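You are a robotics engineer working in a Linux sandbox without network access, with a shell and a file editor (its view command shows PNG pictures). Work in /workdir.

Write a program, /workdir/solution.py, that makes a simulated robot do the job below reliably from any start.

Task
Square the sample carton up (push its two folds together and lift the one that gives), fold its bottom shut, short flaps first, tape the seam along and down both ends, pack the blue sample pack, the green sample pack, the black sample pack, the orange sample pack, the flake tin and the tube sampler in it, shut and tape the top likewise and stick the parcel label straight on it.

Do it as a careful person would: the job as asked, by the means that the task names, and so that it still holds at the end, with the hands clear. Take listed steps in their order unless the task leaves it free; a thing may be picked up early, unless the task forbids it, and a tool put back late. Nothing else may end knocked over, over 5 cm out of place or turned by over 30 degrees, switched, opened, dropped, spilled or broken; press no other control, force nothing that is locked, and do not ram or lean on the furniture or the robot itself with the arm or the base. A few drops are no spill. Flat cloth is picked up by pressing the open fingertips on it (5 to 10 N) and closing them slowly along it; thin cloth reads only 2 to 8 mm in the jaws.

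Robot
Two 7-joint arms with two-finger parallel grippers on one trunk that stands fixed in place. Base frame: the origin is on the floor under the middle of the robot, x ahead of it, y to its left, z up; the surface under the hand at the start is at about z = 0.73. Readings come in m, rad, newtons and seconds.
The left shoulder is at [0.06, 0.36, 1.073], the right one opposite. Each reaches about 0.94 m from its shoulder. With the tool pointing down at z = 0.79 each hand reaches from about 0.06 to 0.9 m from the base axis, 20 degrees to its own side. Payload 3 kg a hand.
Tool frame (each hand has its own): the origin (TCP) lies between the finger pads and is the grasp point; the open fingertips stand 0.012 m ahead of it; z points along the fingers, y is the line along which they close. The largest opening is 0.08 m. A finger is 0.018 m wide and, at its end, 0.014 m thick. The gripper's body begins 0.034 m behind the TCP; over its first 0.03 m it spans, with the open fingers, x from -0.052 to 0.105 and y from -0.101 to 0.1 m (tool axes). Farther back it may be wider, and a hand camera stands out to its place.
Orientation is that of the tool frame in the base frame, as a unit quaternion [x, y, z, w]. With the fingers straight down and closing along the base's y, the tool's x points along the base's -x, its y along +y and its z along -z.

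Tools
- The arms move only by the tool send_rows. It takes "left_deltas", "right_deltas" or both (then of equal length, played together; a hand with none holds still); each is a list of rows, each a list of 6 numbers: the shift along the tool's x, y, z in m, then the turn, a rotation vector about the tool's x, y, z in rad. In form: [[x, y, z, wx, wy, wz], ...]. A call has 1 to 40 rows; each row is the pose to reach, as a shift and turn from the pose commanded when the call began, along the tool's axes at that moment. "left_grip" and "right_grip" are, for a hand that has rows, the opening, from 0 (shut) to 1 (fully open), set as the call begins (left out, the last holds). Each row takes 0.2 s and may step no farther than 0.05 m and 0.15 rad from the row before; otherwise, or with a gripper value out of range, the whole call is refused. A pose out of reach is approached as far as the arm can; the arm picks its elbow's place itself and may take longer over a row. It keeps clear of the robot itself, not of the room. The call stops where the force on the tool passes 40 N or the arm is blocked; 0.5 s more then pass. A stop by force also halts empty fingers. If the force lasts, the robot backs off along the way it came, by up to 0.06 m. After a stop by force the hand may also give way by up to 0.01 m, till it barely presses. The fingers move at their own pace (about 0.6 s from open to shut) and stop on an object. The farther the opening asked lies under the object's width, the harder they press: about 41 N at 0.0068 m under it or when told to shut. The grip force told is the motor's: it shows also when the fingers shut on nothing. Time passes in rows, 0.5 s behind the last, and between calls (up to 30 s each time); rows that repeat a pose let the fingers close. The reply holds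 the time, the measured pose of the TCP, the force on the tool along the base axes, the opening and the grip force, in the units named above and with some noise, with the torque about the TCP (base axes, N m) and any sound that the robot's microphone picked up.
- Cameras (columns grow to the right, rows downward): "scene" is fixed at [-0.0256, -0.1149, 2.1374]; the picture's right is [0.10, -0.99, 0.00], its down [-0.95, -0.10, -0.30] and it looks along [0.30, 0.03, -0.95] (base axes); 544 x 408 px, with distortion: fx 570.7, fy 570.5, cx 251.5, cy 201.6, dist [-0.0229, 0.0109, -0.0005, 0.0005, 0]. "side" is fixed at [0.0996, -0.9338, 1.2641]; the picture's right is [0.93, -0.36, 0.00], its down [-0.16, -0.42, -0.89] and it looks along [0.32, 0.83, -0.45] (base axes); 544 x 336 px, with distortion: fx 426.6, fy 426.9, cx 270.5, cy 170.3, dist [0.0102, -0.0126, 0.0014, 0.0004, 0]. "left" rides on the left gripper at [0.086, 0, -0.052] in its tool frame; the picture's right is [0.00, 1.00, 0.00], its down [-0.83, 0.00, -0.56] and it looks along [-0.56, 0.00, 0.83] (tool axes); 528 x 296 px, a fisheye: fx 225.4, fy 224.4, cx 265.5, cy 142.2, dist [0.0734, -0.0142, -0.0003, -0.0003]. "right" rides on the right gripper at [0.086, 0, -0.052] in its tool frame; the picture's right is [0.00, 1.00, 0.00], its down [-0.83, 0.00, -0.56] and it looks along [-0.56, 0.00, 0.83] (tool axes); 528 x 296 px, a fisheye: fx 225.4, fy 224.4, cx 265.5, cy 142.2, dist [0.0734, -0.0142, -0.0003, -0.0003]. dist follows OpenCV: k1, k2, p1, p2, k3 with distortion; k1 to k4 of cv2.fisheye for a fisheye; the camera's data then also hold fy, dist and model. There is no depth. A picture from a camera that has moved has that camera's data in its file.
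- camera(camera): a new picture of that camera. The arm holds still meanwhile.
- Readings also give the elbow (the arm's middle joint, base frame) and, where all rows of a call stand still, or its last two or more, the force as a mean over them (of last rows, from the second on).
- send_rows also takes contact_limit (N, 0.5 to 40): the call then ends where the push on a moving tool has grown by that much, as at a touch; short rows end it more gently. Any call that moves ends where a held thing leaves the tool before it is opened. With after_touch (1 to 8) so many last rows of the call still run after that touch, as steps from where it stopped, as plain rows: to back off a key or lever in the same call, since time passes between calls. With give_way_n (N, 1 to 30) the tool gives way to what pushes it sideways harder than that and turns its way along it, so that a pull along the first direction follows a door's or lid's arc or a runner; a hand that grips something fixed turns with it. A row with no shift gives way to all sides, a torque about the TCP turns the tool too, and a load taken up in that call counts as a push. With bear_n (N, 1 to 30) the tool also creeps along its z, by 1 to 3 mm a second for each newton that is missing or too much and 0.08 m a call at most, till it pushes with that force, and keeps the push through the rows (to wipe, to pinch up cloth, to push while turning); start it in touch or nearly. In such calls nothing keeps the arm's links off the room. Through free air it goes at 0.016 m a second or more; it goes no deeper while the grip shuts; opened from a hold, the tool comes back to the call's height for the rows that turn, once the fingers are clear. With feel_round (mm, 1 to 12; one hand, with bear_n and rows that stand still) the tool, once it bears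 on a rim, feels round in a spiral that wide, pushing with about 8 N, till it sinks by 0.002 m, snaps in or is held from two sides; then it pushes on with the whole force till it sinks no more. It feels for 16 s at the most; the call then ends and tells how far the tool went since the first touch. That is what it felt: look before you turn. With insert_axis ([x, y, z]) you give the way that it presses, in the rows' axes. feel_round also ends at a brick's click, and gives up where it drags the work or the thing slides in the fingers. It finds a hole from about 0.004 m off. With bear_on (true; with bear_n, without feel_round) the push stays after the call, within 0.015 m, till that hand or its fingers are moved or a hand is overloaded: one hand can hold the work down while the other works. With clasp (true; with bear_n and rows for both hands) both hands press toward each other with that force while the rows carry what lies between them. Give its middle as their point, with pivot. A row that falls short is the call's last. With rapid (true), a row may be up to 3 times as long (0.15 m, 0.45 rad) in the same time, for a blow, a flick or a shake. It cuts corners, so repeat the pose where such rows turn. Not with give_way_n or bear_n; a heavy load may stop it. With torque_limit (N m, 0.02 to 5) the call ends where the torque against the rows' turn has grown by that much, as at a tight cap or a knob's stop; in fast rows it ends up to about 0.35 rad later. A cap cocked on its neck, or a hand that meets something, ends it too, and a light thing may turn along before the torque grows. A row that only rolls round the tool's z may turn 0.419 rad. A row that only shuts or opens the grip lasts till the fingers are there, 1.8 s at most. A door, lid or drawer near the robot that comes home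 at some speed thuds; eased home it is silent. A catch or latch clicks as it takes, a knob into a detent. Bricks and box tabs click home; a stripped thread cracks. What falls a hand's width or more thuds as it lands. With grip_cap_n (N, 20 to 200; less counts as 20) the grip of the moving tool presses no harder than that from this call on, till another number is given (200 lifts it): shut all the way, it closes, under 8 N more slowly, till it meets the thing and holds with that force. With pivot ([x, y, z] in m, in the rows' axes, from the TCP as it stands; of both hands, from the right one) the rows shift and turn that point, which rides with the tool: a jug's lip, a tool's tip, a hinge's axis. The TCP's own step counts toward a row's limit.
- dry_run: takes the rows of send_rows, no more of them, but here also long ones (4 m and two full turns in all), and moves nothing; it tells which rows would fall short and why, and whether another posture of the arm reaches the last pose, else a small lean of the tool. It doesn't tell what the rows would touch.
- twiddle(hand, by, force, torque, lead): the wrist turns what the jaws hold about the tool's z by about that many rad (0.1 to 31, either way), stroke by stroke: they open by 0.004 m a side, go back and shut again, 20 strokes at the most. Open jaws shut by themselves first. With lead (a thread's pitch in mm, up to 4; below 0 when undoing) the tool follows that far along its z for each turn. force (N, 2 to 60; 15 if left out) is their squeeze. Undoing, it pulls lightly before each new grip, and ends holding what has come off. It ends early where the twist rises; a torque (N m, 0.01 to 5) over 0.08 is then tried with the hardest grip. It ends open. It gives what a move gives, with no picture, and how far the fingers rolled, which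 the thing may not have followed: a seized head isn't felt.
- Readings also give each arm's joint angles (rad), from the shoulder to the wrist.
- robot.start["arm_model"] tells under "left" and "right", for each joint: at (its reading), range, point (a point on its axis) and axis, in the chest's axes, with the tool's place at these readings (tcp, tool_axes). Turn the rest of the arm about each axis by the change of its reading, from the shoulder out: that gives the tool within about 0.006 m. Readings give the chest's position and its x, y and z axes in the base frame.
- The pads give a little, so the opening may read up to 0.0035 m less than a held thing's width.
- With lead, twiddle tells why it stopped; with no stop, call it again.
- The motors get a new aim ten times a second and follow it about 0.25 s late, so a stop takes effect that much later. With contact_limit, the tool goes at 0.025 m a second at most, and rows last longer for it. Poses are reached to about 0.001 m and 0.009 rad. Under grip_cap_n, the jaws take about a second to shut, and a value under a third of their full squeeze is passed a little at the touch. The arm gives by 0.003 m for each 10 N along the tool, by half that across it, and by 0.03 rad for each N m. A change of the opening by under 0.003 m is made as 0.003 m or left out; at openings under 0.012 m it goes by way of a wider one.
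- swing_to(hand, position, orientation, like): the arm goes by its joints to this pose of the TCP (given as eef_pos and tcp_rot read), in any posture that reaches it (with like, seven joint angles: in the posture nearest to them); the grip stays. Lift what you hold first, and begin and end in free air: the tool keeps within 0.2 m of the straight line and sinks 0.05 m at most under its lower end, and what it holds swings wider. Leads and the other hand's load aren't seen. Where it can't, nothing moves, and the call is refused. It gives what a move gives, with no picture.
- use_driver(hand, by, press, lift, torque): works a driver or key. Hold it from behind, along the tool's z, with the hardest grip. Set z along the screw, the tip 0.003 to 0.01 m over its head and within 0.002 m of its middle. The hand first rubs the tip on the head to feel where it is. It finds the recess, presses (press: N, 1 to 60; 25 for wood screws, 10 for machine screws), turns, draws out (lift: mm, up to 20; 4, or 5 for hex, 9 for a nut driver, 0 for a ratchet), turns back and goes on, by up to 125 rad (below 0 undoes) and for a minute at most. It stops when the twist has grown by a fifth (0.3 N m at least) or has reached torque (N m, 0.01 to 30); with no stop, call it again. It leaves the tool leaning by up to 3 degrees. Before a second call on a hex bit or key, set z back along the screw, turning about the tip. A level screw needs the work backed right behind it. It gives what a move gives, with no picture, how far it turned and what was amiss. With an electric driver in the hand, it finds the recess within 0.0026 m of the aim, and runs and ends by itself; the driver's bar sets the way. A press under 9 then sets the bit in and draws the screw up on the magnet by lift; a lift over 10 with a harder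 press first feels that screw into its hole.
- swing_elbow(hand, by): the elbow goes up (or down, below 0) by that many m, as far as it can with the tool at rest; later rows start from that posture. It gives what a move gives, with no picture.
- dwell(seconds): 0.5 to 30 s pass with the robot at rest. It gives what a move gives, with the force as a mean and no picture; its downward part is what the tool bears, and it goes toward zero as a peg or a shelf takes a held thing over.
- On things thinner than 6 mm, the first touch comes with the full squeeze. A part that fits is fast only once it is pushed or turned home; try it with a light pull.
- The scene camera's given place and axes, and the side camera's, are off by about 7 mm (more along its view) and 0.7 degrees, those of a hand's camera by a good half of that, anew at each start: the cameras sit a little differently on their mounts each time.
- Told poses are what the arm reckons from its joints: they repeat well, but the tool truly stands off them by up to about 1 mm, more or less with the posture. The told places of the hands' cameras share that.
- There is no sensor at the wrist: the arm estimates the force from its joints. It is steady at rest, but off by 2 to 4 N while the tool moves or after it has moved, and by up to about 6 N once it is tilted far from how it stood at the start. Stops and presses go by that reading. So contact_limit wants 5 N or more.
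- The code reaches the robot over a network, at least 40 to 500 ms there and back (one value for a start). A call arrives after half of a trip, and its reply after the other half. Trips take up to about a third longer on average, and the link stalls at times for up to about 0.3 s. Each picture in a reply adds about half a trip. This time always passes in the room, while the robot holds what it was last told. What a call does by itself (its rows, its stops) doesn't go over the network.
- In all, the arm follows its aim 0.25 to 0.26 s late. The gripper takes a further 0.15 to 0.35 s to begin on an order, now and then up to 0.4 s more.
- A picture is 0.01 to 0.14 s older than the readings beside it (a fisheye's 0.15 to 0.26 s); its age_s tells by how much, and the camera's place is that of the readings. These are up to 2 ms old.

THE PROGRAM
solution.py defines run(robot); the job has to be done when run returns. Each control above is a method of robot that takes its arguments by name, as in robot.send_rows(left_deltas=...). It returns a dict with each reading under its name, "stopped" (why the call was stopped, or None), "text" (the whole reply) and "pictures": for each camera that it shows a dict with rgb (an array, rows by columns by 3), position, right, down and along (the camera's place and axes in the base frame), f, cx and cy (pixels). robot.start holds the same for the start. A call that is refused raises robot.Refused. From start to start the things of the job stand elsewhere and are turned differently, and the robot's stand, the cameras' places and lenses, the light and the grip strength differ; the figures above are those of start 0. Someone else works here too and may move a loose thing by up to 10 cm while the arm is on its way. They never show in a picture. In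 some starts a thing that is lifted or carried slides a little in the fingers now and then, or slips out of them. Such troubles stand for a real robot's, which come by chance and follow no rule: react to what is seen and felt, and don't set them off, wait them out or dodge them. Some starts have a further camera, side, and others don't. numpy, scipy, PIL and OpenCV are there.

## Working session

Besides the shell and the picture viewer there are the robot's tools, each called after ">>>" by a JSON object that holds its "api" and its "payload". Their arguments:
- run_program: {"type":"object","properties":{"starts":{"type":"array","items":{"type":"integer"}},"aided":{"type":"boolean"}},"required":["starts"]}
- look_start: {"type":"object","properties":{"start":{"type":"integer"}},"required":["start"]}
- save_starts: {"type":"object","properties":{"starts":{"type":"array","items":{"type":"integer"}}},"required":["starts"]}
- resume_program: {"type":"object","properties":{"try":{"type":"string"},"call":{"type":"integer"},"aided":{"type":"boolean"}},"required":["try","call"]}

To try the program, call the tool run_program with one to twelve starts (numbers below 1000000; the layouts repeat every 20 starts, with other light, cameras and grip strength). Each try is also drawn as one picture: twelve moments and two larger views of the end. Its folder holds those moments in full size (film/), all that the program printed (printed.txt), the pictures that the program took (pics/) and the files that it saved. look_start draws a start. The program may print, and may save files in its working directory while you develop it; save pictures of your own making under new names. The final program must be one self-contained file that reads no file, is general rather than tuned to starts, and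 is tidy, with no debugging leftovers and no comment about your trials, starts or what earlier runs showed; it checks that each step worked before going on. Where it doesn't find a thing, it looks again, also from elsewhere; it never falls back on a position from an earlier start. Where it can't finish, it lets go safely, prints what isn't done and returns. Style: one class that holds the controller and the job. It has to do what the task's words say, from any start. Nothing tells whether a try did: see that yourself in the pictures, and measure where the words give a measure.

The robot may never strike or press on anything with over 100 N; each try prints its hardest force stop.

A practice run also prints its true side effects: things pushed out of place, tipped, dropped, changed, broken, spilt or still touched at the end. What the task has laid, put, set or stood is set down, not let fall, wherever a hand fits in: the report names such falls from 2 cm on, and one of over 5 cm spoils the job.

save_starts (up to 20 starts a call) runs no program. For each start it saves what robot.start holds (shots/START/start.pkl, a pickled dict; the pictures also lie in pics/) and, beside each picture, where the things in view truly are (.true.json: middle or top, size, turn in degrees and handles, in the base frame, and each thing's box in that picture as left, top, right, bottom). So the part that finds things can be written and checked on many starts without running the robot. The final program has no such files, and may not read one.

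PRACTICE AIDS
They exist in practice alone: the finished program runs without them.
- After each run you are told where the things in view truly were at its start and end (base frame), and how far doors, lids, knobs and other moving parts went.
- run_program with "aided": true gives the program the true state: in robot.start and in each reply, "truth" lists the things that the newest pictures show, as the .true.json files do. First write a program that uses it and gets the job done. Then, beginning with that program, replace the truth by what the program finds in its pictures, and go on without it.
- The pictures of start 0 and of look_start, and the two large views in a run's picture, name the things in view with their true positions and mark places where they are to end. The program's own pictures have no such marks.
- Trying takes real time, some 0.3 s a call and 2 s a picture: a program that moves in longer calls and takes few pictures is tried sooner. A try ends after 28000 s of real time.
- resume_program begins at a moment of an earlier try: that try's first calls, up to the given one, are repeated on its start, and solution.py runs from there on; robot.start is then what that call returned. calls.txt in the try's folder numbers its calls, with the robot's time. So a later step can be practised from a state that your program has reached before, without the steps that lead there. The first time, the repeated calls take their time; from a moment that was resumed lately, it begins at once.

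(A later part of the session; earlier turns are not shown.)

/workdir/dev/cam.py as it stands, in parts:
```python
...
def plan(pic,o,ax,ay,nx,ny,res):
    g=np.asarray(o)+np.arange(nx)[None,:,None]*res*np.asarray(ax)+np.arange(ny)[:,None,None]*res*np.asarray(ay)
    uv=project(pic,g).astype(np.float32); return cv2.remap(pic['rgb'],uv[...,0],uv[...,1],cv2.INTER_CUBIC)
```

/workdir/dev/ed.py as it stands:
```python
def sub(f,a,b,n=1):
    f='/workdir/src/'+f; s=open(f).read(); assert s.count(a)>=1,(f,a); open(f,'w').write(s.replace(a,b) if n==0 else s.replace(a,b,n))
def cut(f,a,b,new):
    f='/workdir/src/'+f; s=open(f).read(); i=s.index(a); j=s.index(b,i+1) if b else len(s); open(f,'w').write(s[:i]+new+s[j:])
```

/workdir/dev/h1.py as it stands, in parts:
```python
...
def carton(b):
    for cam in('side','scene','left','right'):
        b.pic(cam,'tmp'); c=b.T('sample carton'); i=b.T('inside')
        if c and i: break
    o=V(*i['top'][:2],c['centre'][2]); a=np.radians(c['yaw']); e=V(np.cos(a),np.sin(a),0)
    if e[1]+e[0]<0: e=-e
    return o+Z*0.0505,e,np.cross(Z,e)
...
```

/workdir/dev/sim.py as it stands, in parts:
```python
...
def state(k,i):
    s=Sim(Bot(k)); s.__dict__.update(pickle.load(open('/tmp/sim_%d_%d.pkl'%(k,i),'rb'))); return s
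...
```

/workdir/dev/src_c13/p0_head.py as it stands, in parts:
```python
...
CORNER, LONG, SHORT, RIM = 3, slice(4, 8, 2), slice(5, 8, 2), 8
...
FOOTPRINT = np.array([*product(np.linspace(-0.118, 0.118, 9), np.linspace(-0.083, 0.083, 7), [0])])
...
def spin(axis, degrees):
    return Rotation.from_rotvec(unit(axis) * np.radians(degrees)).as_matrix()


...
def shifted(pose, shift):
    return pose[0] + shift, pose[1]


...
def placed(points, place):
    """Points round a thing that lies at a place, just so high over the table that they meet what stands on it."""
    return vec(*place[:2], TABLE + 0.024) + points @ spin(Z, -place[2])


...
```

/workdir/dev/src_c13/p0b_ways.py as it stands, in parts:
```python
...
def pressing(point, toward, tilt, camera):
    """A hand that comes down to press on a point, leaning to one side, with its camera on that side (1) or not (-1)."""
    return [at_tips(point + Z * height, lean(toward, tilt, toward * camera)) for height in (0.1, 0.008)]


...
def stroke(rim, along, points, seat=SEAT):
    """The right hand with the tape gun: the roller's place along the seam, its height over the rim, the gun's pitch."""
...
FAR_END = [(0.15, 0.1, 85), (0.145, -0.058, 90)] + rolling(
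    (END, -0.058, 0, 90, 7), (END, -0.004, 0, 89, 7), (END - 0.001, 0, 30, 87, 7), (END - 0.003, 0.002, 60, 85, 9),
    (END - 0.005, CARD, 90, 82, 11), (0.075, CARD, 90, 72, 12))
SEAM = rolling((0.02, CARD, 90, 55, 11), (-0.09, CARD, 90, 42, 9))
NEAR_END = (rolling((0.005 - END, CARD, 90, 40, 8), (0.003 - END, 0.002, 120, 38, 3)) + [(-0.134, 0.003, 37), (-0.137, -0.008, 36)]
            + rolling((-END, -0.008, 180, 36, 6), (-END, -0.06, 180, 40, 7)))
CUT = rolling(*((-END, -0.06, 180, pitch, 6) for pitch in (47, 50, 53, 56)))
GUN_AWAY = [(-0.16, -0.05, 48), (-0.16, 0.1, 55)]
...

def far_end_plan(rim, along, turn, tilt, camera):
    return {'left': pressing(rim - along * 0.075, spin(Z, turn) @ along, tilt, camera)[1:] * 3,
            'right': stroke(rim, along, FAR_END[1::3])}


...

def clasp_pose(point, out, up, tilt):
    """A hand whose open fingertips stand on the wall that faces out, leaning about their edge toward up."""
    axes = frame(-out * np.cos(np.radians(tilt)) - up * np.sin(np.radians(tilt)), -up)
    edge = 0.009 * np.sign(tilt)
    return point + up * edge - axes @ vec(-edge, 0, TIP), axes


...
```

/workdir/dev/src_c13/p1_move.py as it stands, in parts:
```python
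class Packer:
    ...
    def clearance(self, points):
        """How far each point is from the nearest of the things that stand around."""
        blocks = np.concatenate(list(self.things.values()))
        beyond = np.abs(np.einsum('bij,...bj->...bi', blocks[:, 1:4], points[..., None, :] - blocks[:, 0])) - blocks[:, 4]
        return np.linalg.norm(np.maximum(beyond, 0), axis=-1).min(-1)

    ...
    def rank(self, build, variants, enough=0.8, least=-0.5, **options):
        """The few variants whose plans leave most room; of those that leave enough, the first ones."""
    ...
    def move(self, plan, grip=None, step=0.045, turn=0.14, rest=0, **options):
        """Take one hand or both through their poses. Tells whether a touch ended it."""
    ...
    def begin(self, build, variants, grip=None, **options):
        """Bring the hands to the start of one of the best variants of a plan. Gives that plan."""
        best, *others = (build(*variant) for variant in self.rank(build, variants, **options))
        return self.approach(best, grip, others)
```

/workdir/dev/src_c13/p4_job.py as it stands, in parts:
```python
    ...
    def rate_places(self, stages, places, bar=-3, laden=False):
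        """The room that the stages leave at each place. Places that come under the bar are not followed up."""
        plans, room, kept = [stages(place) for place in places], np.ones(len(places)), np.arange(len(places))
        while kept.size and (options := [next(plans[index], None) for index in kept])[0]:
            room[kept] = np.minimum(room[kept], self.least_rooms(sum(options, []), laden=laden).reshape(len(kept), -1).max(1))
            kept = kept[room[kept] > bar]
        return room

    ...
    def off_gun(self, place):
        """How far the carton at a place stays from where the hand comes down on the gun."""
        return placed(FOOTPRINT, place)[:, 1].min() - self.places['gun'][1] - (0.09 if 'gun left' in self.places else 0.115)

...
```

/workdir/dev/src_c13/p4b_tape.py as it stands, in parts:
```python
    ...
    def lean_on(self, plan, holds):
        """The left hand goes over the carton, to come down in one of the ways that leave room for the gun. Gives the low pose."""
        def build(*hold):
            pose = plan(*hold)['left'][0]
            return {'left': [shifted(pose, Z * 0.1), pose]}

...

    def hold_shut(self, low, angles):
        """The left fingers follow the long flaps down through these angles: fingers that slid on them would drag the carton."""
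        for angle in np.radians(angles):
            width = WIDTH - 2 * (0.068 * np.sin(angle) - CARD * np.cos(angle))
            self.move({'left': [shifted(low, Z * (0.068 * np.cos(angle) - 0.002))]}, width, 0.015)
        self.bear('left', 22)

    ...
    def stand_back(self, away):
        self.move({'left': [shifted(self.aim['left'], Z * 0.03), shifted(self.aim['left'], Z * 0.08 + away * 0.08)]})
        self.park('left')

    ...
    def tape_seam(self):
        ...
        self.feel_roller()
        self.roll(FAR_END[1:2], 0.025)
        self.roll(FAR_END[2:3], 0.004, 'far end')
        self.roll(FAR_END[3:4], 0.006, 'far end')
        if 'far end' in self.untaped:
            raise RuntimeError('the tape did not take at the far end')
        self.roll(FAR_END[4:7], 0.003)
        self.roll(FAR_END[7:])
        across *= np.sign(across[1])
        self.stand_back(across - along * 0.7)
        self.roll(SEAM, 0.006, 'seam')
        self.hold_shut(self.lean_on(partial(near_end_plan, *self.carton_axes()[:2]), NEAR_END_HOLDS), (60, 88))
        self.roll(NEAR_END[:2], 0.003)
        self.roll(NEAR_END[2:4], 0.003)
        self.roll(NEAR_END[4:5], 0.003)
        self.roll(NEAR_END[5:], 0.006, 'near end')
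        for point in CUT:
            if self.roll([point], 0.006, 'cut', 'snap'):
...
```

```bash
cd /workdir; cat dev/build.py dev/sum.sh dev/lv.sh dev/ed.py; cat dev/sim.py
```

```text
#!/usr/bin/env python3
# build.py [-r TRY CALL] step step ...   (no steps: final program)
import sys,os,base64,py_compile
a=sys.argv[1:]; state=None
if a and a[0]=='-r':
    state=base64.b64encode(open('/workdir/runs/%s/state%03d.pkl'%(a[1],int(a[2])),'rb').read()).decode(); a=a[3:]
a=['job;'+'\n'+open(x[1:]).read() if x[0]=='@' else x for x in a]
src=''.join(open('/workdir/src/'+f).read() for f in sorted(os.listdir('/workdir/src')) if f.endswith('.py'))
src+=open('/workdir/dev/harness.py').read()+'\n\nMAXFAIL = '+os.environ.get('MF','3')+'\nSTEPS = %r\nSTATE = %r\n'%([s if '(' in s or s.startswith('job') else s+'()' for s in a],state)
open('/workdir/solution.py','w').write(src); py_compile.compile('/workdir/solution.py',doraise=True)
#!/bin/bash
n=${1:-$(ls /workdir/runs | tail -1 | cut -d_ -f1)}
for d in /workdir/runs/${n}_*; do echo "## $(basename $d) $(grep '^==== end' $d/log.txt | tail -1 | cut -c9-70) $(stat -c %y $d/log.txt | cut -c12-16)"; grep "TROUBLE\|NOT WORKED\|FAILED\|REFUSED" $d/log.txt | grep -v "^FAILED SystemExit" | sed 's/ (the readings.*//; s/; the commanded.*//' | cut -c1-150; done
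#!/bin/bash
# lv.sh RUN [from-pattern] [n lines] [cut]
grep -v "picture<\|elbow" /workdir/runs/$1/log.txt | sed -e "s/ o0\.0[0-9]*//g" -e 's/  */ /g' -e 's/\[ /[/g' -e 's/ \]/]/g' | awk -v p="${2:-====}" 'f||$0~p{f=1;print}' | head -${3:-60} | cut -c1-${4:-220}
def sub(f,a,b,n=1):
    f='/workdir/src/'+f; s=open(f).read(); assert s.count(a)>=1,(f,a); open(f,'w').write(s.replace(a,b) if n==0 else s.replace(a,b,n))
def cut(f,a,b,new):
    f='/workdir/src/'+f; s=open(f).read(); i=s.index(a); j=s.index(b,i+1) if b else len(s); open(f,'w').write(s[:i]+new+s[j:])
# offline kinematic stand-in: python3 dev/sim.py [-v] [-s a-b] layout...   (layouts >= 100 are random)
import sys,pickle,os,time
os.environ['OMP_NUM_THREADS']=os.environ['OPENBLAS_NUM_THREADS']='1'
exec(compile(''.join(open('/workdir/src/'+f).read() for f in sorted(os.listdir('/workdir/src')) if f.endswith('.py')),'src','exec'))
np.set_printoptions(precision=3,suppress=True,linewidth=220)
NAMES=['g0','g1','g2']+['h%d'%i for i in range(len(HAND_BALLS)-3)]+['a%d'%i for i in range(len(ARM_BALLS))]+['upper','elbow']
L=pickle.load(open('/workdir/dev/L.pkl','rb'))
def layout(k):
    if k<100: return L[k%20]['carton'].copy(),{n:v.copy() for n,v in L[k%20]['places'].items()}
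    r=np.random.default_rng(k); u=r.uniform
    x,y=u(0.38,0.65),u(-0.05,0.12); b=vec(x+u(-0.01,0.01),y+u(0.245,0.265),u(-4,4))
    grip=vec(max(x+u(-0.09,0.02),0.305),y+u(-0.39,-0.355),0); gy=u(-10,10); disc=grip+spin(Z,gy)@(DISC-GRIP)
    c=vec(x+u(-0.02,0.04),y,-90+u(-13,15),2)
    if k%10==4: c=vec(x+0.08,y-0.12,-180+u(-5,5),2)
    return c,dict(board=b,gun=vec(*disc[:2],gy),label=vec(x+u(0,0.05),min(y+u(-0.535,-0.505),grip[1]-0.13),u(-7,5)),leaflet=vec(b[0]+u(0.21,0.245),y+u(-0.05,0.11),u(-10,12)))
class Refused(Exception): pass
class Bot:
    Refused=Refused
    def __init__(s,k): s.start=pickle.load(open(f'/workdir/shots/{k%20}/start.pkl','rb'))
class Sim(Packer):
    verbose=False
    def setup(s,k):
        s.true_carton,s.true=layout(k); s.q={h:s.joints(h) for h in HANDS}; s.cmd={h:s.pose(h) for h in HANDS}; s.worst={}; s.events=[]; s.secs=0
        b=s.true['board']; R=spin(Z,wrap(b[2],180))
        s.true_goods={n[0]:np.r_[(vec(*b[:2],0)+R@(dx,dy,0))[:2],yaw+wrap(b[2],180),TABLE+BOARD[2]] for n,(dx,dy,yaw) in zip(GOODS,((-0.131,-0.052,90),(-0.043,-0.052,90),(0.045,-0.052,90),(0.133,-0.052,90),(-0.08,0.07,0),(0.07,0.07,0)))}
    def where(s):
        f,n=sys._getframe(1),[]
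        while f and f.f_code.co_name not in('attempt','main'):
            if f.f_code.co_name not in('move','shift','<listcomp>','call','check','where','note','rank','<lambda>','<dictcomp>','set'): n.append(f.f_code.co_name)
            f=f.f_back
        return '<'.join(n[:3])
    def note(s,*it):
        if it[0]=='rank' and s.where().split('<')[0]!='best' and it[2][0]<0.25: s.events.append('rank %.2f %s'%(it[2][0],s.where()))
        if it[0]=='places': s.events.append('%s %s %.2f'%('place' if it[3]>0.35 else 'LOW place',it[2],it[3])) if it[3]<0.63 else 0
        if it[0]=='TROUBLE': s.events.append('TROUBLE %s'%it[2])
        if s.verbose: print('    ',*it)
    def check(s):
        b={h:s.balls(h,s.q[h][None])[0] for h in HANDS}
        g=np.linalg.norm(b['left'][:,None]-b['right'][None],axis=2)-s.radii('right')-s.radii('left')[:,None]; i,j=np.unravel_index(g.argmin(),g.shape)
        found=[('arms',g.min(),NAMES[i]+'-'+NAMES[j])]
        for h in HANDS:
            lo,hi=s.arms[h]['range'].T; sl=np.minimum(s.q[h]-lo,hi-s.q[h]); sl[[0,1,2,4,5,6]]=1; found.append(('joint',sl.min()/10,h[0]+str(sl.argmin()+1)))
            things=s.things
            for n,bl in things.items():
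                s.things={n:bl}; g=s.clearance(b[h])-s.radii(h); s.things=things
                if n=='table' or (n=='gun' and h=='right' and 'gun' in s.where()): g=g[6:]*0+1 if n=='gun' else np.r_[1,1,1,g[3:]]
                found.append(('thing',g.min(),h[0]+NAMES[g.argmin()]+'-'+n))
        for kind,v,t in found:
            if v<s.worst.get(kind,(9,))[0]: s.worst[kind]=(v,t,s.where())
    def set(s,h,q):
        s.q[h]=q; at,R,_,_=s.forward(h,q[None])
        s.reading.update({h+'_joint angles':q,h+'_eef_pos':at[0],h+'_tcp_rot':Rotation.from_matrix(R[0]).as_quat()})
    def ik(s,h,p,a,q):
        lo,hi=s.arms[h]['range'].T
        for _ in range(25):
            at,R,pts,lines=s.forward(h,q[None]); e=np.r_[p-at[0],0.3*rotvec(a@R[0].T)]
            if np.linalg.norm(e)<2e-4: break
            J=np.c_[np.cross(lines[0],at[0]-pts[0]),0.3*lines[0]].T
            for _ in range(2):
                d=J.T@np.linalg.solve(J@J.T+1e-4*np.eye(6),e); J[:,(q+d<lo)|(q+d>hi)]*=1e-3
            q=np.clip(q+d*min(1,0.3/abs(d).max()),lo,hi)
        return q,np.linalg.norm(e)
    def call(s,control,**a):
        text,stopped='',None
        if control in('send_rows','dry_run'):
            hands=[h for h in HANDS if h+'_deltas' in a]; base=dict(s.cmd); q=dict(s.q)
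            for i in range(len(a[hands[0]+'_deltas'])):
                for h in hands:
                    d=np.array(a[h+'_deltas'][i]); goal=(base[h][0]+base[h][1]@d[:3],base[h][1]@Rotation.from_rotvec(d[3:]).as_matrix())
                    q[h],e=s.ik(h,*goal,q[h])
                    if control=='send_rows': s.set(h,q[h]); s.cmd[h]=goal
                    if e>0.003:
                        text='out of reach, fall short'
                        if control=='send_rows': s.cmd[h]=s.pose(h); s.events.append('short %s %.3f %s'%(h,e,s.where()))
                if control=='send_rows':
                    s.secs+=0.2
                    if i%2==0 or i==len(a[hands[0]+'_deltas'])-1: s.check()
                if text: break
            if control=='dry_run': return dict(text=text)
            for h in hands:
                if h+'_grip' in a:
                    w=a[h+'_grip']*0.08; s.reading[h+'_opening']=w or (0.022 if 'gun' in s.where() else 0.003); s.reading[h+'_grip_force']=5
            if 'contact_limit' in a and 'feel_roller' in s.where():
                stopped='the force on the tool changed'; h='right'; s.set(h,s.ik(h,s.cmd[h][0]+Z*0.022,s.cmd[h][1],s.q[h])[0]); s.cmd[h]=s.pose(h)
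            s.sounds+='rip snap'
        elif control=='swing_to':
            h=a['hand']; s.set(h,s.ik(h,vec(*a['position']),Rotation.from_quat(a['orientation']).as_matrix(),vec(*a['like']))[0]); s.cmd[h]=s.pose(h); s.check(); s.events.append('swing '+h[0]); s.secs+=3
        elif control=='swing_elbow':
            h=a['hand']; p,R=s.pose(h); s.set(h,s.solve(h,p[None],R[None],s.q[h][None],True)[0][0]); s.check()
        if s.verbose: print('  ',control,s.where(),*[s.pose(h)[0] for h in HANDS],text)
        return dict(text=text,stopped=stopped)
    slides=0
    def work(s,works,*a,**k):
        if k.get('goal') is not None: s.slides+=1; s.events.append('place-slide')
        Packer.work(s,works,*a,**k)
    def picture(s,hand): return dict(name=hand)
    def find_flat_carton(s,*a): return s.true_carton
    def fit(s,views,measure,shape,start,*a,**k): return start.copy(),1
    def seek(s,views,measure,shape,start,*a,**k): return start.copy()
    def find_board(s,*a): return s.true['board']
    def find_leaflet(s,*a): return s.true['leaflet']
    def find_gun(s,*a): return s.places.get('gun',s.true['gun']).copy()
    def find_label(s,views,around,reach,height=FEEDER,yaw=0):
        return s.carton[:3].copy() if height!=FEEDER else None if reach<0.05 else s.true['label']
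    def find_goods(s,views,item,*a): return s.true_goods[item[0]].copy()
    def values_at(s,views,measure,points): return np.zeros(points.shape[:-1]),None
    def sees_tape(s): return 'turn_over' not in s.where()
    def back_off(s): raise SystemExit
def main(k,first,last):
    s=Sim(Bot(k)); s.setup(k); out=[]; t0=time.process_time()
    for i,step in enumerate(s.steps()):
        if i>last: break
        s.worst,s.events=({},[]); s.verbose=VERBOSE and i>=first
        try: ok=s.attempt(*step)
        except SystemExit: ok=False
        bad=['%s %.0f %s %s'%(kind,v*1000,t,w) for kind,(v,t,w) in s.worst.items() if v<LIMIT[kind]]
        ev=[e for e in dict.fromkeys(s.events) if SHOW or not e.startswith(('swing','place'))]
        if i>=first and (bad or ev): out.append('  %d: %s'%(i,'; '.join(ev+bad)))
        if i>=first-1: pickle.dump({a:b for a,b in s.__dict__.items() if a not in('robot','troubles')},open('/tmp/sim_%d_%d.pkl'%(k,i),'wb'))
        if not ok: break
    return '## %d %s cpu %.0f slides %d\n'%(k,'ok' if ok else 'FAILED %d'%i,time.process_time()-t0,s.slides)+''.join(o+'\n' for o in out)
def state(k,i):
    s=Sim(Bot(k)); s.__dict__.update(pickle.load(open('/tmp/sim_%d_%d.pkl'%(k,i),'rb'))); return s
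def detail(f,plan,laden=False):
    tr={}
    for h,way in plan.items():
        room,post,t=f.rate(h,[way],SEEDS,laden); room=room.min(0); q=post[0]; o=[]; tr[h]=t[:,0]; lo,hi=f.arms[h]['range'].T
        for (p,a) in way:
            q,sl=f.solve(h,p[None],a[None],q,False); sl=np.where(sl,f.freedom(h,q),-2); b=f.balls(h,q)[0]; g=f.clearance(b)-f.radii(h,laden)
            o.append('%.2fq%d/%s:%.0f'%(sl[0],np.minimum(q[0]-lo,hi-q[0]).argmin()+1,NAMES[g.argmin()],g.min()*1000))
        print('  ',h,round(room[0],2),' '.join(o))
    if len(tr)==2:
        o=[]
        for l,r in zip(tr['left'],tr['right']):
            g=np.linalg.norm(l[:,None]-r[None],axis=2)-f.radii('right',laden)-f.radii('left')[:,None]; a,b=np.unravel_index(g.argmin(),g.shape); o.append('%s-%s:%.0f'%(NAMES[a],NAMES[b],g.min()*1000))
        print('   ',*o)
LIMIT=dict(arms=0.002,thing=-0.002,joint=0.002); VERBOSE=SHOW=False
if __name__=='__main__' and sys.argv[0].endswith('sim.py'):
    a=sys.argv[1:]; first,last=0,99
    VERBOSE='-v' in a; SHOW='-p' in a; a=[x for x in a if x not in('-v','-p')]
    if a[0]=='-s': first,last=map(int,a[1].split('-')); a=a[2:]
    ks=[k for x in a for k in range(int(x.split('-')[0]),int(x.split('-')[-1])+1)]
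    from multiprocessing import Pool
    with Pool(2) as p:
        for r in p.imap(partial(main,first=first,last=last),ks): print(r,end='',flush=True)
```

```bash
cd /workdir; cat dev/harness.py; cat dev/g1.py; cat /tmp/t4.py; ls runs | tail -15
```

```text
import base64, os, sys, pickle, time, traceback
np.set_printoptions(precision=4, suppress=True, linewidth=220)


class Dev(Packer):
    count = 0
    tries = 2

    def attempt(self, name, step, worked):
        def checked():
            ok = worked()
            if not ok:
                self.note('NOT WORKED', name); Dev.misses = getattr(Dev, 'misses', 0) + 1
                if Dev.misses > MAXFAIL: raise SystemExit('too many misses')
            return ok
        return Packer.attempt(self, name, step, checked)

    def back_off(self):
        Dev.fails = getattr(Dev, 'fails', 0) + 1
        if Dev.fails > MAXFAIL: raise SystemExit('too many troubles')
        Packer.back_off(self)

    split = 0

    def move(self, plan, grip=None, step=0.045, turn=0.14, rest=0, **options):
        if not self.split or options or step > 0.0085:
            return Packer.move(self, plan, grip, step, turn, rest, **options)
        rows = filled({hand: [self.aim[hand], *way] + [way[-1]] * rest for hand, way in plan.items()}, step, turn)
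        for first in range(0, len(rows[next(iter(plan))]), self.split):
            Packer.move(self, portion(rows, first, first + self.split), grip, step * 1.01, turn * 1.01)

    def note(self, *items):
        with open('log.txt', 'a') as f:
            print(*[round(float(i), 3) if isinstance(i, (float, np.floating)) else i for i in items], file=f)

    def call(self, control, **a):
        before = {h: (self.joints(h), self.aim[h]) for h in HANDS}
        try:
            reply = Packer.call(self, control, **a)
        except self.robot.Refused as e:
            self.note('   REFUSED', control, e)
            raise
        self.count += 1
        if control == 'send_rows' and not reply['stopped']:
            for h in HANDS:
                if len(a.get(h + '_deltas', [])) > 3: pickle.dump((h, *before[h], a[h + '_deltas'], self.joints(h)), open('ik.pkl', 'ab'))
        f, names = sys._getframe(1), []
        while f and f.f_code.co_name not in ('run', 'attempt') and len(names) < 3:
            if f.f_code.co_name not in ('move', 'shift', '<listcomp>'): names.append(f.f_code.co_name)
            f = f.f_back
        odd = [l for l in reply.get('text', '').split('\n') if l and not l.startswith(('t:', 'left_', 'right_', 'chest', 'taken', 'right joints', 'left joints', 'truth', 'stops so far'))]
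        hands = [h for h in HANDS if h + '_deltas' in a or a.get('hand') == h or abs(self.force(h)).max() > 8]
        self.note('#%d %.0fs %s %s' % (self.count, self.reading['t'], '<'.join(names), a.get('camera', '')),
                  *['%s p%s F%s o%.4f' % (h[0], self.pose(h)[0].round(4), self.force(h).round(1), self.opening(h)) for h in hands], ' / '.join(odd)[:260])
        if control == 'camera':
            self.shots = getattr(self, 'shots', []) + [dict(n=self.count, name=a['camera'], pic=reply['pictures'][a['camera']], opening={h: self.opening(h) for h in HANDS},
                                                            truth=reply.get('truth'), mount=dict(self.mount), hue=dict(self.table_hue))]
            pickle.dump(self.shots[-1], open('shot%03d.pkl' % self.count, 'wb')); self.shots = []
        T = {t['name']: t for t in reply.get('truth') or []}
        old = getattr(self, 'ang', None); old = old if isinstance(old, dict) else {}
        ang = {''.join(w[0].upper() if w in ('bottom', 'top') else w[0] for w in n.split()[2:4]): round(t['now']) for n, t in sorted(T.items()) if 'now' in t and 'carton' in n}
        if 'sample carton' in T: ang['c'] = '%s,%s,%s' % (T['sample carton']['centre'], T['sample carton']['yaw'], T['sample carton']['tilt'])
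        if 'sample carton inside' in T: ang['in'] = T['sample carton inside']['top']
        for n, t in T.items():
            if 'gun' in n and self.held.get('right') == 'gun' and control == 'camera': ang['gun'] = '%s,%s,%s,inhand%s' % (t['centre'], t['yaw'], t['tilt'], ((vec(*t['handles'][0]) - self.pose('right')[0]) @ self.pose('right')[1]).round(4))
        for t in reply.get('truth') or []:
            if t['name'] in ('sample pack', 'flake tin', 'tube sampler') and self.goods and (names[:1] == ['squeeze'] or names[:1] == ['bear']):
                rim, al, ac = self.carton_axes(); d = vec(*t['centre']) - rim
                if np.hypot(*d[:2]) < 0.14: ang['%s%d%+d' % (t['name'][-4:], round((d[2] + 0.086) / 0.023), np.sign(d @ al))] = '%.3f,%.3f,%.3f,y%.0f,t%d' % (d @ al, d @ ac, t['centre'][2], wrap(t['yaw'] - self.carton[2], 180), t['tilt'])
            if t['name'] == 'parcel label' and t['centre'][1] > -0.45: ang['label'] = '%s,%s,%s' % (t['centre'], t['yaw'], t['tilt'])
        new = {k: v for k, v in ang.items() if old.get(k) != v and k != 'bw'}
        if new: self.note('      T', *['%s=%s' % (k, str(v).replace(' ', '')) for k, v in new.items()])
        self.ang = {**old, **ang}
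        return reply


def run(robot):
    job = Dev(robot) if STATE is None else Dev.__new__(Dev)
    if STATE is not None:
        job.__dict__.update(pickle.loads(base64.b64decode(STATE)))
        job.robot = robot
        d = job.__dict__
        if 'standing' in d:
            d['carton'] = d['former'] = np.r_[d.pop('standing'), d['rim_height']]; d.pop('radii', None)
        if abs(robot.start['t'] - job.reading['t']) > 3:
            job.reading.update(robot.start); job.aim = {h: job.pose(h) for h in HANDS}
        job.troubles = (RuntimeError, robot.Refused)
        for k, v in dict(goods={}, held={}, untaped=set(LEGS), sounds='', views=None).items(): d.setdefault(k, v)
    def save():
        state = {k: v for k, v in job.__dict__.items() if k not in ('robot', 'troubles', 'views')}
        state['reading'] = {k: v for k, v in job.reading.items() if k not in ('pictures', 'truth')}
        pickle.dump(state, open('state%03d.pkl' % job.count, 'wb'))

    todo = []
    for name in STEPS:
        if name[0].isdigit():
            a, _, b = name.rstrip('()').partition('-'); todo += list(range(int(a), int(b or a) + 1))
        else: todo.append(name)
    for name in todo:
        t0 = time.process_time(); ok = True
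        title = '%d %s' % (name, job.steps()[name][0]) if isinstance(name, int) else name[:40].replace('\n', ' ')
        job.note('==== ' + title)
        try:
            if isinstance(name, int): ok = job.attempt(*job.steps()[name])
            else: exec(name if name.startswith('job') else 'job.' + name, dict(globals(), job=job))
        except BaseException:
            e = sys.exc_info(); print('CRASH', repr(e[1]), [(f.name, f.lineno) for f in traceback.extract_tb(e[2])][1:]); job.note('FAILED', repr(e[1])); ok = False
        save()
        job.note('==== end', title, ok, 'call', job.count, 'cpu', time.process_time() - t0)
        if not ok: print('FAILED', title, 'call', job.count); break
    else: print('done: call', job.count, 't=%.0f' % job.reading['t'])
import sys; sys.argv=['x']+sys.argv[1:]
exec(open('/workdir/dev/sim.py').read())
k,i=int(sys.argv[1]),int(sys.argv[2])
s=state(k,i-1); s.verbose=True
old=Packer.rate_plans
def rp(self,plans,from_here=None,**kw):
    r=old(self,plans,from_here,**kw)
    if from_here and len(sys.argv)>3: print('      glide',self.where()); print(r[0].T.round(1)[:int(sys.argv[3])]); print('       q',*[self.joints(h) for h in plans[0]])
    elif len(plans)==1 and len(sys.argv)>3: print('      ideal',r[0].T.round(1),*[v[0,0] for v in r[1].values()])
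    return r
Packer.rate_plans=rp
try: s.attempt(*s.steps()[i])
except SystemExit: pass
import sys; A=sys.argv[1:]; sys.argv=['x']
exec(open('/workdir/dev/sim.py').read())
k,i=int(A[0]),int(A[1])
s=state(k,i-1)
oc=Sim.call
def call(self,control,**a):
    self.worst={}; r=oc(self,control,**a)
    if self.worst: print('  ',control,self.where(),'L',self.joints('left').round(1),'R',self.joints('right').round(1),'%.0f %s'%(self.worst['arms'][0]*1000,self.worst['arms'][1]),r['text'])
    return r
Sim.call=call
old=Packer.rate_plans
def rp(self,plans,starts=None,**kw):
    r=old(self,plans,starts,**kw)
    if sys._getframe(1).f_code.co_name=='glide' and len(plans[0])==2:
        print('      ','glide' if starts else 'ideal',r[0].T.round(1)[0],*[v[0,0].round(1) for v in r[1].values()])
    return r
Packer.rate_plans=rp
try: s.attempt(*s.steps()[i])
except SystemExit: pass
076_start11
076_start14
076_start16
076_start17
076_start19
076_start2
076_start4
076_start5
076_start7
076_start8
077_start10
077_start17
077_start19
077_start2
077_start4
```

```bash
cd /workdir; cat > /tmp/e1.py <<'EOF'
exec(open('/workdir/dev/ed.py').read())
cut('p0b_ways.py','def far_end_plan(','def clasp_pose(','''def leaving(pose, away):
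    """The left hand rises off the carton and goes aside."""
    return [shifted(pose, shift) for shift in (Z * 0.03, Z * 0.08 + away * 0.08, Z * 0.15 + Y * 0.2)]


def far_end_plan(rim, along, turn, tilt, camera):
    """The left hand comes down on the near end and leaves again, while the gun goes up the far end."""
    high, low = pressing(rim - along * 0.075, spin(Z, turn) @ along, tilt, camera)
    return {'left': [high, low, low, low, *leaving(low, np.cross(Z, along) - along * 0.7)[1:]],
            'right': stroke(rim, along, itemgetter(0, 1, 4, 7, 7, 7)(FAR_END))}


def near_end_plan(rim, along, turn, tilt, camera):
    """The left hand comes down on the far end and leaves again, while the gun goes down the near end."""
    high, low = pressing(rim + along * 0.07 + np.cross(Z, along) * 0.035, spin(Z, turn) @ along, tilt, camera)
    return {'left': [high, low, low, low, *leaving(low, np.cross(Z, along))[1:]],
            'right': stroke(rim, along, [SEAM[-1], SEAM[-1], NEAR_END[-1], CUT[1], GUN_AWAY[1], GUN_AWAY[1]])}


''')
cut('p4b_tape.py','        def build(*hold):\n            pose = plan','    def hold_shut(','''        return self.begin(lambda *hold: {'left': plan(*hold)['left'][:2]}, self.rank(plan, holds), 0.078)['left'][1]

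''')
sub('p4b_tape.py',"self.move({'left': [shifted(self.aim['left'], Z * 0.03), shifted(self.aim['left'], Z * 0.08 + away * 0.08)]})","self.move({'left': leaving(self.aim['left'], away)})")
sub('p4b_tape.py',"        across *= np.sign(across[1])\n","")
EOF
python3 /tmp/e1.py; cat > /tmp/t5.py <<'EOF'
import sys; A=sys.argv[1:]; sys.argv=['x']
exec(open('/workdir/dev/sim.py').read())
k,i=int(A[0]),int(A[1])
s=state(k,i-1); print(s.carton,s.places)
board,gun=s.places['board'],s.places['gun']
xs=board[0]+np.arange(-0.075,0.08,0.025); ys=np.arange(board[1]-0.21,gun[1]+0.14,-0.025)
print('ys',ys)
for yaw in range(10,95,10):
    out=[]
    for x in xs:
        pl=np.array([(x,y,yaw) for y in ys]); ok=np.array([s.off_gun(p)>0 and s.clearance(placed(FOOTPRINT,p)).min()>0.02 for p in pl])
        if ok.any():
            r=s.rate_places(partial(taping_stages,s.carton[RIM]),pl[ok],laden=True); out.append('%.3f:%.2f@%.2f'%(x,r.max(),pl[ok][r.argmax(),1]))
    print(yaw,*out)
EOF
(python3 /tmp/t5.py 1 6 > /tmp/o1 &  python3 /tmp/t5.py 0 17 > /tmp/o2; wait); cat /tmp/o1 /tmp/o2
```

```text
[ 0.458 -0.05  10.    90.    45.    80.    45.    80.     0.181] {'board': array([ 0.433,  0.26 , -0.105]), 'gun': array([ 0.486, -0.327,  6.165]), 'label': array([ 0.393, -0.508, -7.607]), 'leaflet': array([ 0.629,  0.067, -1.713])}
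ys [ 0.05   0.025 -0.    -0.025 -0.05  -0.075 -0.1   -0.125 -0.15  -0.175]
10 0.358:-2.00@0.02 0.383:-2.00@0.02 0.408:0.00@0.02 0.433:0.00@0.02 0.458:0.00@0.02 0.483:0.00@0.02
20 0.358:-2.00@-0.00 0.383:-2.00@-0.00 0.408:-2.00@-0.00 0.433:-2.00@-0.00 0.458:-2.00@-0.00
30 0.358:0.00@-0.05 0.383:0.00@-0.05 0.408:0.00@-0.03 0.433:0.14@-0.08 0.458:0.37@-0.08
40 0.358:0.00@-0.03 0.383:0.24@-0.05 0.408:0.49@-0.05 0.433:0.59@-0.03 0.458:0.24@-0.03
50 0.358:0.65@-0.05 0.383:0.69@-0.03 0.408:0.22@-0.03 0.433:0.26@-0.03 0.458:0.03@-0.03
60 0.358:0.34@-0.05 0.383:0.12@-0.03 0.408:-0.40@-0.05 0.433:-1.16@-0.03 0.458:-1.20@-0.03 0.483:-0.41@-0.03
70 0.358:-0.54@-0.03 0.383:-1.02@-0.05 0.408:-1.48@-0.05 0.433:-2.11@-0.03 0.458:-1.28@-0.03 0.483:-2.00@-0.03
80 0.358:-1.28@-0.08 0.383:-1.69@-0.08 0.408:-2.13@-0.08 0.433:-2.05@-0.03 0.458:-2.00@-0.03 0.483:-2.04@-0.05 0.508:-2.50@-0.08
90 0.358:-1.74@-0.08 0.383:-2.01@-0.08 0.408:-2.30@-0.08 0.433:-2.00@-0.00 0.458:-2.67@-0.03 0.483:-2.88@-0.05 0.508:-2.97@-0.08
[ 0.434 -0.116 90.    90.    45.    55.    45.    55.     0.104] {'board': array([ 0.384,  0.244, -1.   ]), 'gun': array([ 0.398, -0.34 ,  3.   ]), 'label': array([ 0.415, -0.515,  0.   ]), 'leaflet': array([ 0.618, -0.046,  8.   ]), 'gun left': array([ 0.398, -0.34 ,  3.   ])}
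ys [ 0.034  0.009 -0.016 -0.041 -0.066 -0.091 -0.116 -0.141 -0.166 -0.191]
10 0.334:-2.00@0.01 0.359:-2.00@0.01 0.384:-2.00@0.01 0.409:-2.00@0.01 0.434:-2.00@0.01 0.459:-2.00@0.01
20 0.359:-2.00@-0.02 0.384:-2.00@-0.02 0.409:-2.00@-0.02 0.434:-2.00@-0.02 0.459:-0.28@-0.12
30 0.359:-2.00@-0.04 0.384:-2.00@-0.04 0.409:0.16@-0.12 0.434:0.30@-0.12 0.459:-0.43@-0.12
40 0.359:0.21@-0.09 0.384:0.45@-0.09 0.409:0.25@-0.09 0.434:-0.48@-0.09 0.459:-1.22@-0.09
50 0.359:0.54@-0.09 0.384:0.56@-0.09 0.409:-0.18@-0.09 0.434:-0.91@-0.09 0.459:-1.43@-0.04
60 0.334:0.17@-0.09 0.359:0.27@-0.07 0.384:0.39@-0.09 0.409:-0.34@-0.09 0.434:-1.08@-0.09 0.459:-1.43@-0.04
70 0.334:0.03@-0.09 0.359:0.09@-0.07 0.384:0.20@-0.09 0.409:-0.24@-0.09 0.434:-0.98@-0.09 0.459:-1.69@-0.09
80 0.309:-0.71@-0.12 0.334:-0.71@-0.12 0.359:-0.71@-0.09 0.384:-0.71@-0.09 0.409:-0.71@-0.12 0.434:-1.12@-0.12 0.459:-1.73@-0.12
90 0.309:-1.11@-0.07 0.334:-1.11@-0.12 0.359:-1.11@-0.12 0.384:-1.11@-0.07 0.409:-1.11@-0.12 0.434:-1.29@-0.12 0.459:-2.18@-0.12
```

```bash
cd /workdir; time python3 dev/sim.py -p 1 0 2 7 2>&1 | cut -c1-330
```

```text
## 1 FAILED 18 cpu 171 slides 5
  1: swing r; swing l
  2: place [ 0.458 -0.05  10.   ] 0.62
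  6: place [ 0.383 -0.025 50.   ] 0.62; place-slide
  7: place [ 0.383 -0.075 10.   ] 0.36; place-slide; place [ 0.383 -0.075 10.   ] 0.49
  9: place [ 0.433 -0.075 80.   ] 0.62; place-slide
  10: place [ 0.433 -0.1   90.   ] 0.62; place-slide
  16: place [ 0.433 -0.1   90.   ] 0.57; arms -3 h16-a4 fold_top
  17: place [ 0.358 -0.05  50.   ] 0.54; place-slide; swing l; swing r
  18: TROUBLE it is out of reach
## 0 ok cpu 70 slides 5
  1: swing l; swing r
  2: place [ 0.459 -0.066 10.   ] 0.62
  6: place [ 0.434 -0.066 40.   ] 0.62; place-slide; rank 0.24 free_gun<take_gun<tape_seam; joint 0 r4 close_on_gun<take_gun<tape_seam
  7: LOW place [ 0.409 -0.091 50.   ] 0.32; place-slide; place [ 0.409 -0.091 50.   ] 0.45; swing l; swing r
  8: swing l; swing r
  9: place [ 0.434 -0.091 80.   ] 0.61; place-slide
  10: place [ 0.434 -0.116 90.   ] 0.62; place-slide; swing l
  16: arms -6 h16-a4 fold_top
  17: place [ 0.384 -0.091 50.   ] 0.58; place-slide; swing l; swing r; joint 0 r4 close_on_gun<take_gun<tape_seam
## 2 ok cpu 75 slides 4
  1: swing l; swing r
  2: place [ 0.369 -0.055 10.   ] 0.62; swing r
  4: arms 2 h16-a2 glide<approach<begin
  6: place [ 0.369 -0.055 50.   ] 0.62; place-slide; rank 0.20 free_gun<take_gun<tape_seam; arms -2 h13-g0 stand_back<tape_seam
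  7: place [ 0.369 -0.13  60.   ] 0.36; place-slide; place [ 0.369 -0.13  60.   ] 0.49; swing l; swing r
  9: place [ 0.444 -0.13  80.   ] 0.62; place-slide
  10: swing l
  17: place [ 0.344 -0.08  50.   ] 0.46; place-slide; place [ 0.344 -0.08  50.   ] 0.59
## 7 ok cpu 192 slides 4
  2: place [ 0.467  0.038 20.   ] 0.62
  6: place [ 0.442  0.038 40.   ] 0.62; place-slide
  7: place [ 0.492  0.013 30.   ] 0.36; place-slide; place [ 0.492  0.013 30.   ] 0.49; swing l; swing r
  9: place [ 0.467 -0.012 70.   ] 0.59; place-slide
  10: swing l
  16: place [ 0.467 -0.012 70.   ] 0.58; swing l; swing r; arms -37 a3-h16 fold_top
  17: place [ 0.417  0.013 40.   ] 0.55; place-slide; swing l
Trouble in laying the label on: it is out of reach
real	5m41.682s
user	8m25.980s
sys	0m1.617s
```

```bash
cd /workdir; python3 dev/g1.py 1 18 3 2>&1 | cut -c1-260 | tail -30; python3 /tmp/t4.py 7 16 | cut -c1-220 | tail -24
```

```text
Traceback (most recent call last):
  File "/workdir/dev/g1.py", line 12, in <module>
    try: s.attempt(*s.steps()[i])
         ~~~~~~~~~^^^^^^^^^^^^^^^
  File "src", line 1769, in attempt
  File "src", line 1696, in lay_label
  File "src", line 1669, in choose_roll
  File "src", line 702, in rank
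  File "src", line 693, in least_rooms
  File "/workdir/dev/g1.py", line 7, in rp
    r=old(self,plans,from_here,**kw)
TypeError: Packer.rate_plans() got multiple values for argument 'starts'
       glide [1.  1.  1.  1.  1.  1.  1.  0.9 0.8 0.8 0.8 0.7 0.7 0.8 0.6 0.8 0.7 0.6 1.  1.  1.  1.  1.  1.  1.  1.  1.  1.  0.6 0.2 0.3 1.  0.9 0.4 0.2 0.2 0.2 0.2 0.2 0.4 0.9] [0.1 0.3 0.6 2.  0.3 1.2 0.1] [-0.1 -0.5 
       ideal [0.8 0.6 0.9 0.7 0.5 0.8 0.8 0.8 0.8 0.8 0.8 1.  0.7 0.4 0.5 0.6 0.5 0.5 0.5 0.5 0.5 0.6 0.9] [ 0.1  0.   0.3  2.3  0.1  0.8 -1.7] [ 0.2 -0.4  0.2  2.8  0.2  0.7 -1. ]
   send_rows glide<rise<swing L [0.  0.2 0.6 1.8 0.3 1.4 0.2] R [-0.1 -0.5 -0.3  2.5 -0.1  1.2 -0.2] 296 h0-h6 
   swing_to swing<approach<fold_top L [-0.  -0.2  0.1  2.1  0.1  1.3 -1.8] R [-0.1 -0.5 -0.3  2.5 -0.1  1.2 -0.2] 516 a2-a2 
   send_rows swing<approach<fold_top L [ 0.1  0.   0.3  2.3  0.1  0.8 -1.7] R [-0.1 -0.5 -0.3  2.5 -0.1  1.2 -0.2] 454 a2-a2 
   swing_to swing<approach<fold_top L [ 0.1  0.   0.3  2.3  0.1  0.8 -1.7] R [ 0.1 -0.7  0.   2.6  0.1  1.3 -1.1] 334 a2-a1 
   send_rows swing<approach<fold_top L [ 0.1  0.   0.3  2.3  0.1  0.8 -1.7] R [ 0.2 -0.4  0.2  2.8  0.2  0.7 -1. ] 242 a2-a1 
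   send_rows approach<fold_top L [ 0.1  0.   0.3  2.3  0.1  0.8 -1.7] R [ 0.2 -0.4  0.2  2.8  0.2  0.7 -1. ] 242 a2-a1 
   send_rows fold_top L [ 0.1  0.2  0.3  2.4  0.1  0.6 -1.6] R [ 0.2 -0.1  0.2  2.9  0.3  0.4 -1. ] 243 a2-a1 
   send_rows fold_top L [ 0.2  0.4  0.4  2.3  0.3  0.4 -1.6] R [ 0.3  0.2  0.3  2.6  0.5  0.1 -1.1] 53 a1-a1 
   send_rows fold_top L [ 0.2  0.4  0.4  2.3  0.3  0.4 -1.6] R [-0.3  0.2  0.9  2.6  2.1  0.3 -2.7] 37 a1-a1 
   send_rows fold_top L [ 0.2  0.5  0.5  1.9  0.   1.  -2.9] R [-0.3  0.2  0.9  2.6  2.1  0.3 -2.7] 58 h11-a1 
   send_rows fold_top L [ 0.2  0.6  0.5  1.9 -0.   0.9 -2.8] R [-0.3  0.2  0.9  2.6  2.1  0.3 -2.7] 30 h6-h0 
   send_rows bear<fold_top L [ 0.2  0.6  0.5  1.9 -0.   0.9 -2.8] R [-0.3  0.2  0.9  2.6  2.1  0.3 -2.7] 30 h6-h0 
   send_rows fold_top L [ 0.2  0.6  0.5  1.9 -0.   0.9 -2.8] R [-0.6 -1.2  1.7  2.4  1.3  1.1  0.6] 5 a4-h16 
   send_rows fold_top L [ 0.2  0.6  0.5  1.9 -0.   0.9 -2.8] R [-0.8 -1.4  1.8  2.3  1.4  0.8  0.5] -37 a3-h16 
   send_rows bear<fold_top L [ 0.2  0.6  0.5  1.9 -0.   0.9 -2.8] R [-0.8 -1.4  1.8  2.3  1.4  0.8  0.5] 24 a2-h16 
   send_rows fold_top L [ 0.4  0.8  0.3  1.4 -0.3  1.1 -2.7] R [-0.8 -1.4  1.8  2.3  1.4  0.8  0.5] 37 h12-h12 
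   send_rows fold_top L [ 0.3  0.7  0.4  1.6 -0.1  1.4 -2.7] R [-0.8 -1.4  1.8  2.3  1.4  0.8  0.5] 45 h12-h12 
   send_rows fold_top L [ 0.4  0.8  0.4  1.1 -0.1  1.8 -2.7] R [-0.5 -1.4  1.5  2.4  1.1  1.1  0.7] 26 elbow-h16 
       glide [0.9 0.9 0.9 1.  1.  1.  1.  1.  1.  1.  1.  1.  1.  1.  0.9 0.6 0.5 0.5 0.8 1. ] [ 0.4  0.8  0.4  1.1 -0.1  1.8 -2.7] [-0.5 -1.4  1.5  2.4  1.1  1.1  0.7]
       ideal [1.] [ 0.3 -0.3  0.3  2.5  0.1  1.  -0.5] [ 0.2 -0.4  0.4  2.5  0.2  1.  -0.6]
   send_rows glide<approach<begin L [ 0.2 -0.4  0.4  2.5  0.2  1.  -0.5] R [-0.6 -0.8  1.   2.5  0.7  1.2 -1. ] 7 a1-a1 
   swing_elbow lift_elbows<glide<approach L [ 0.2 -0.4  0.4  2.5  0.2  1.  -0.5] R [ 0.1 -0.4  0.5  2.5  0.2  1.  -0.6] 64 a1-a1 
```

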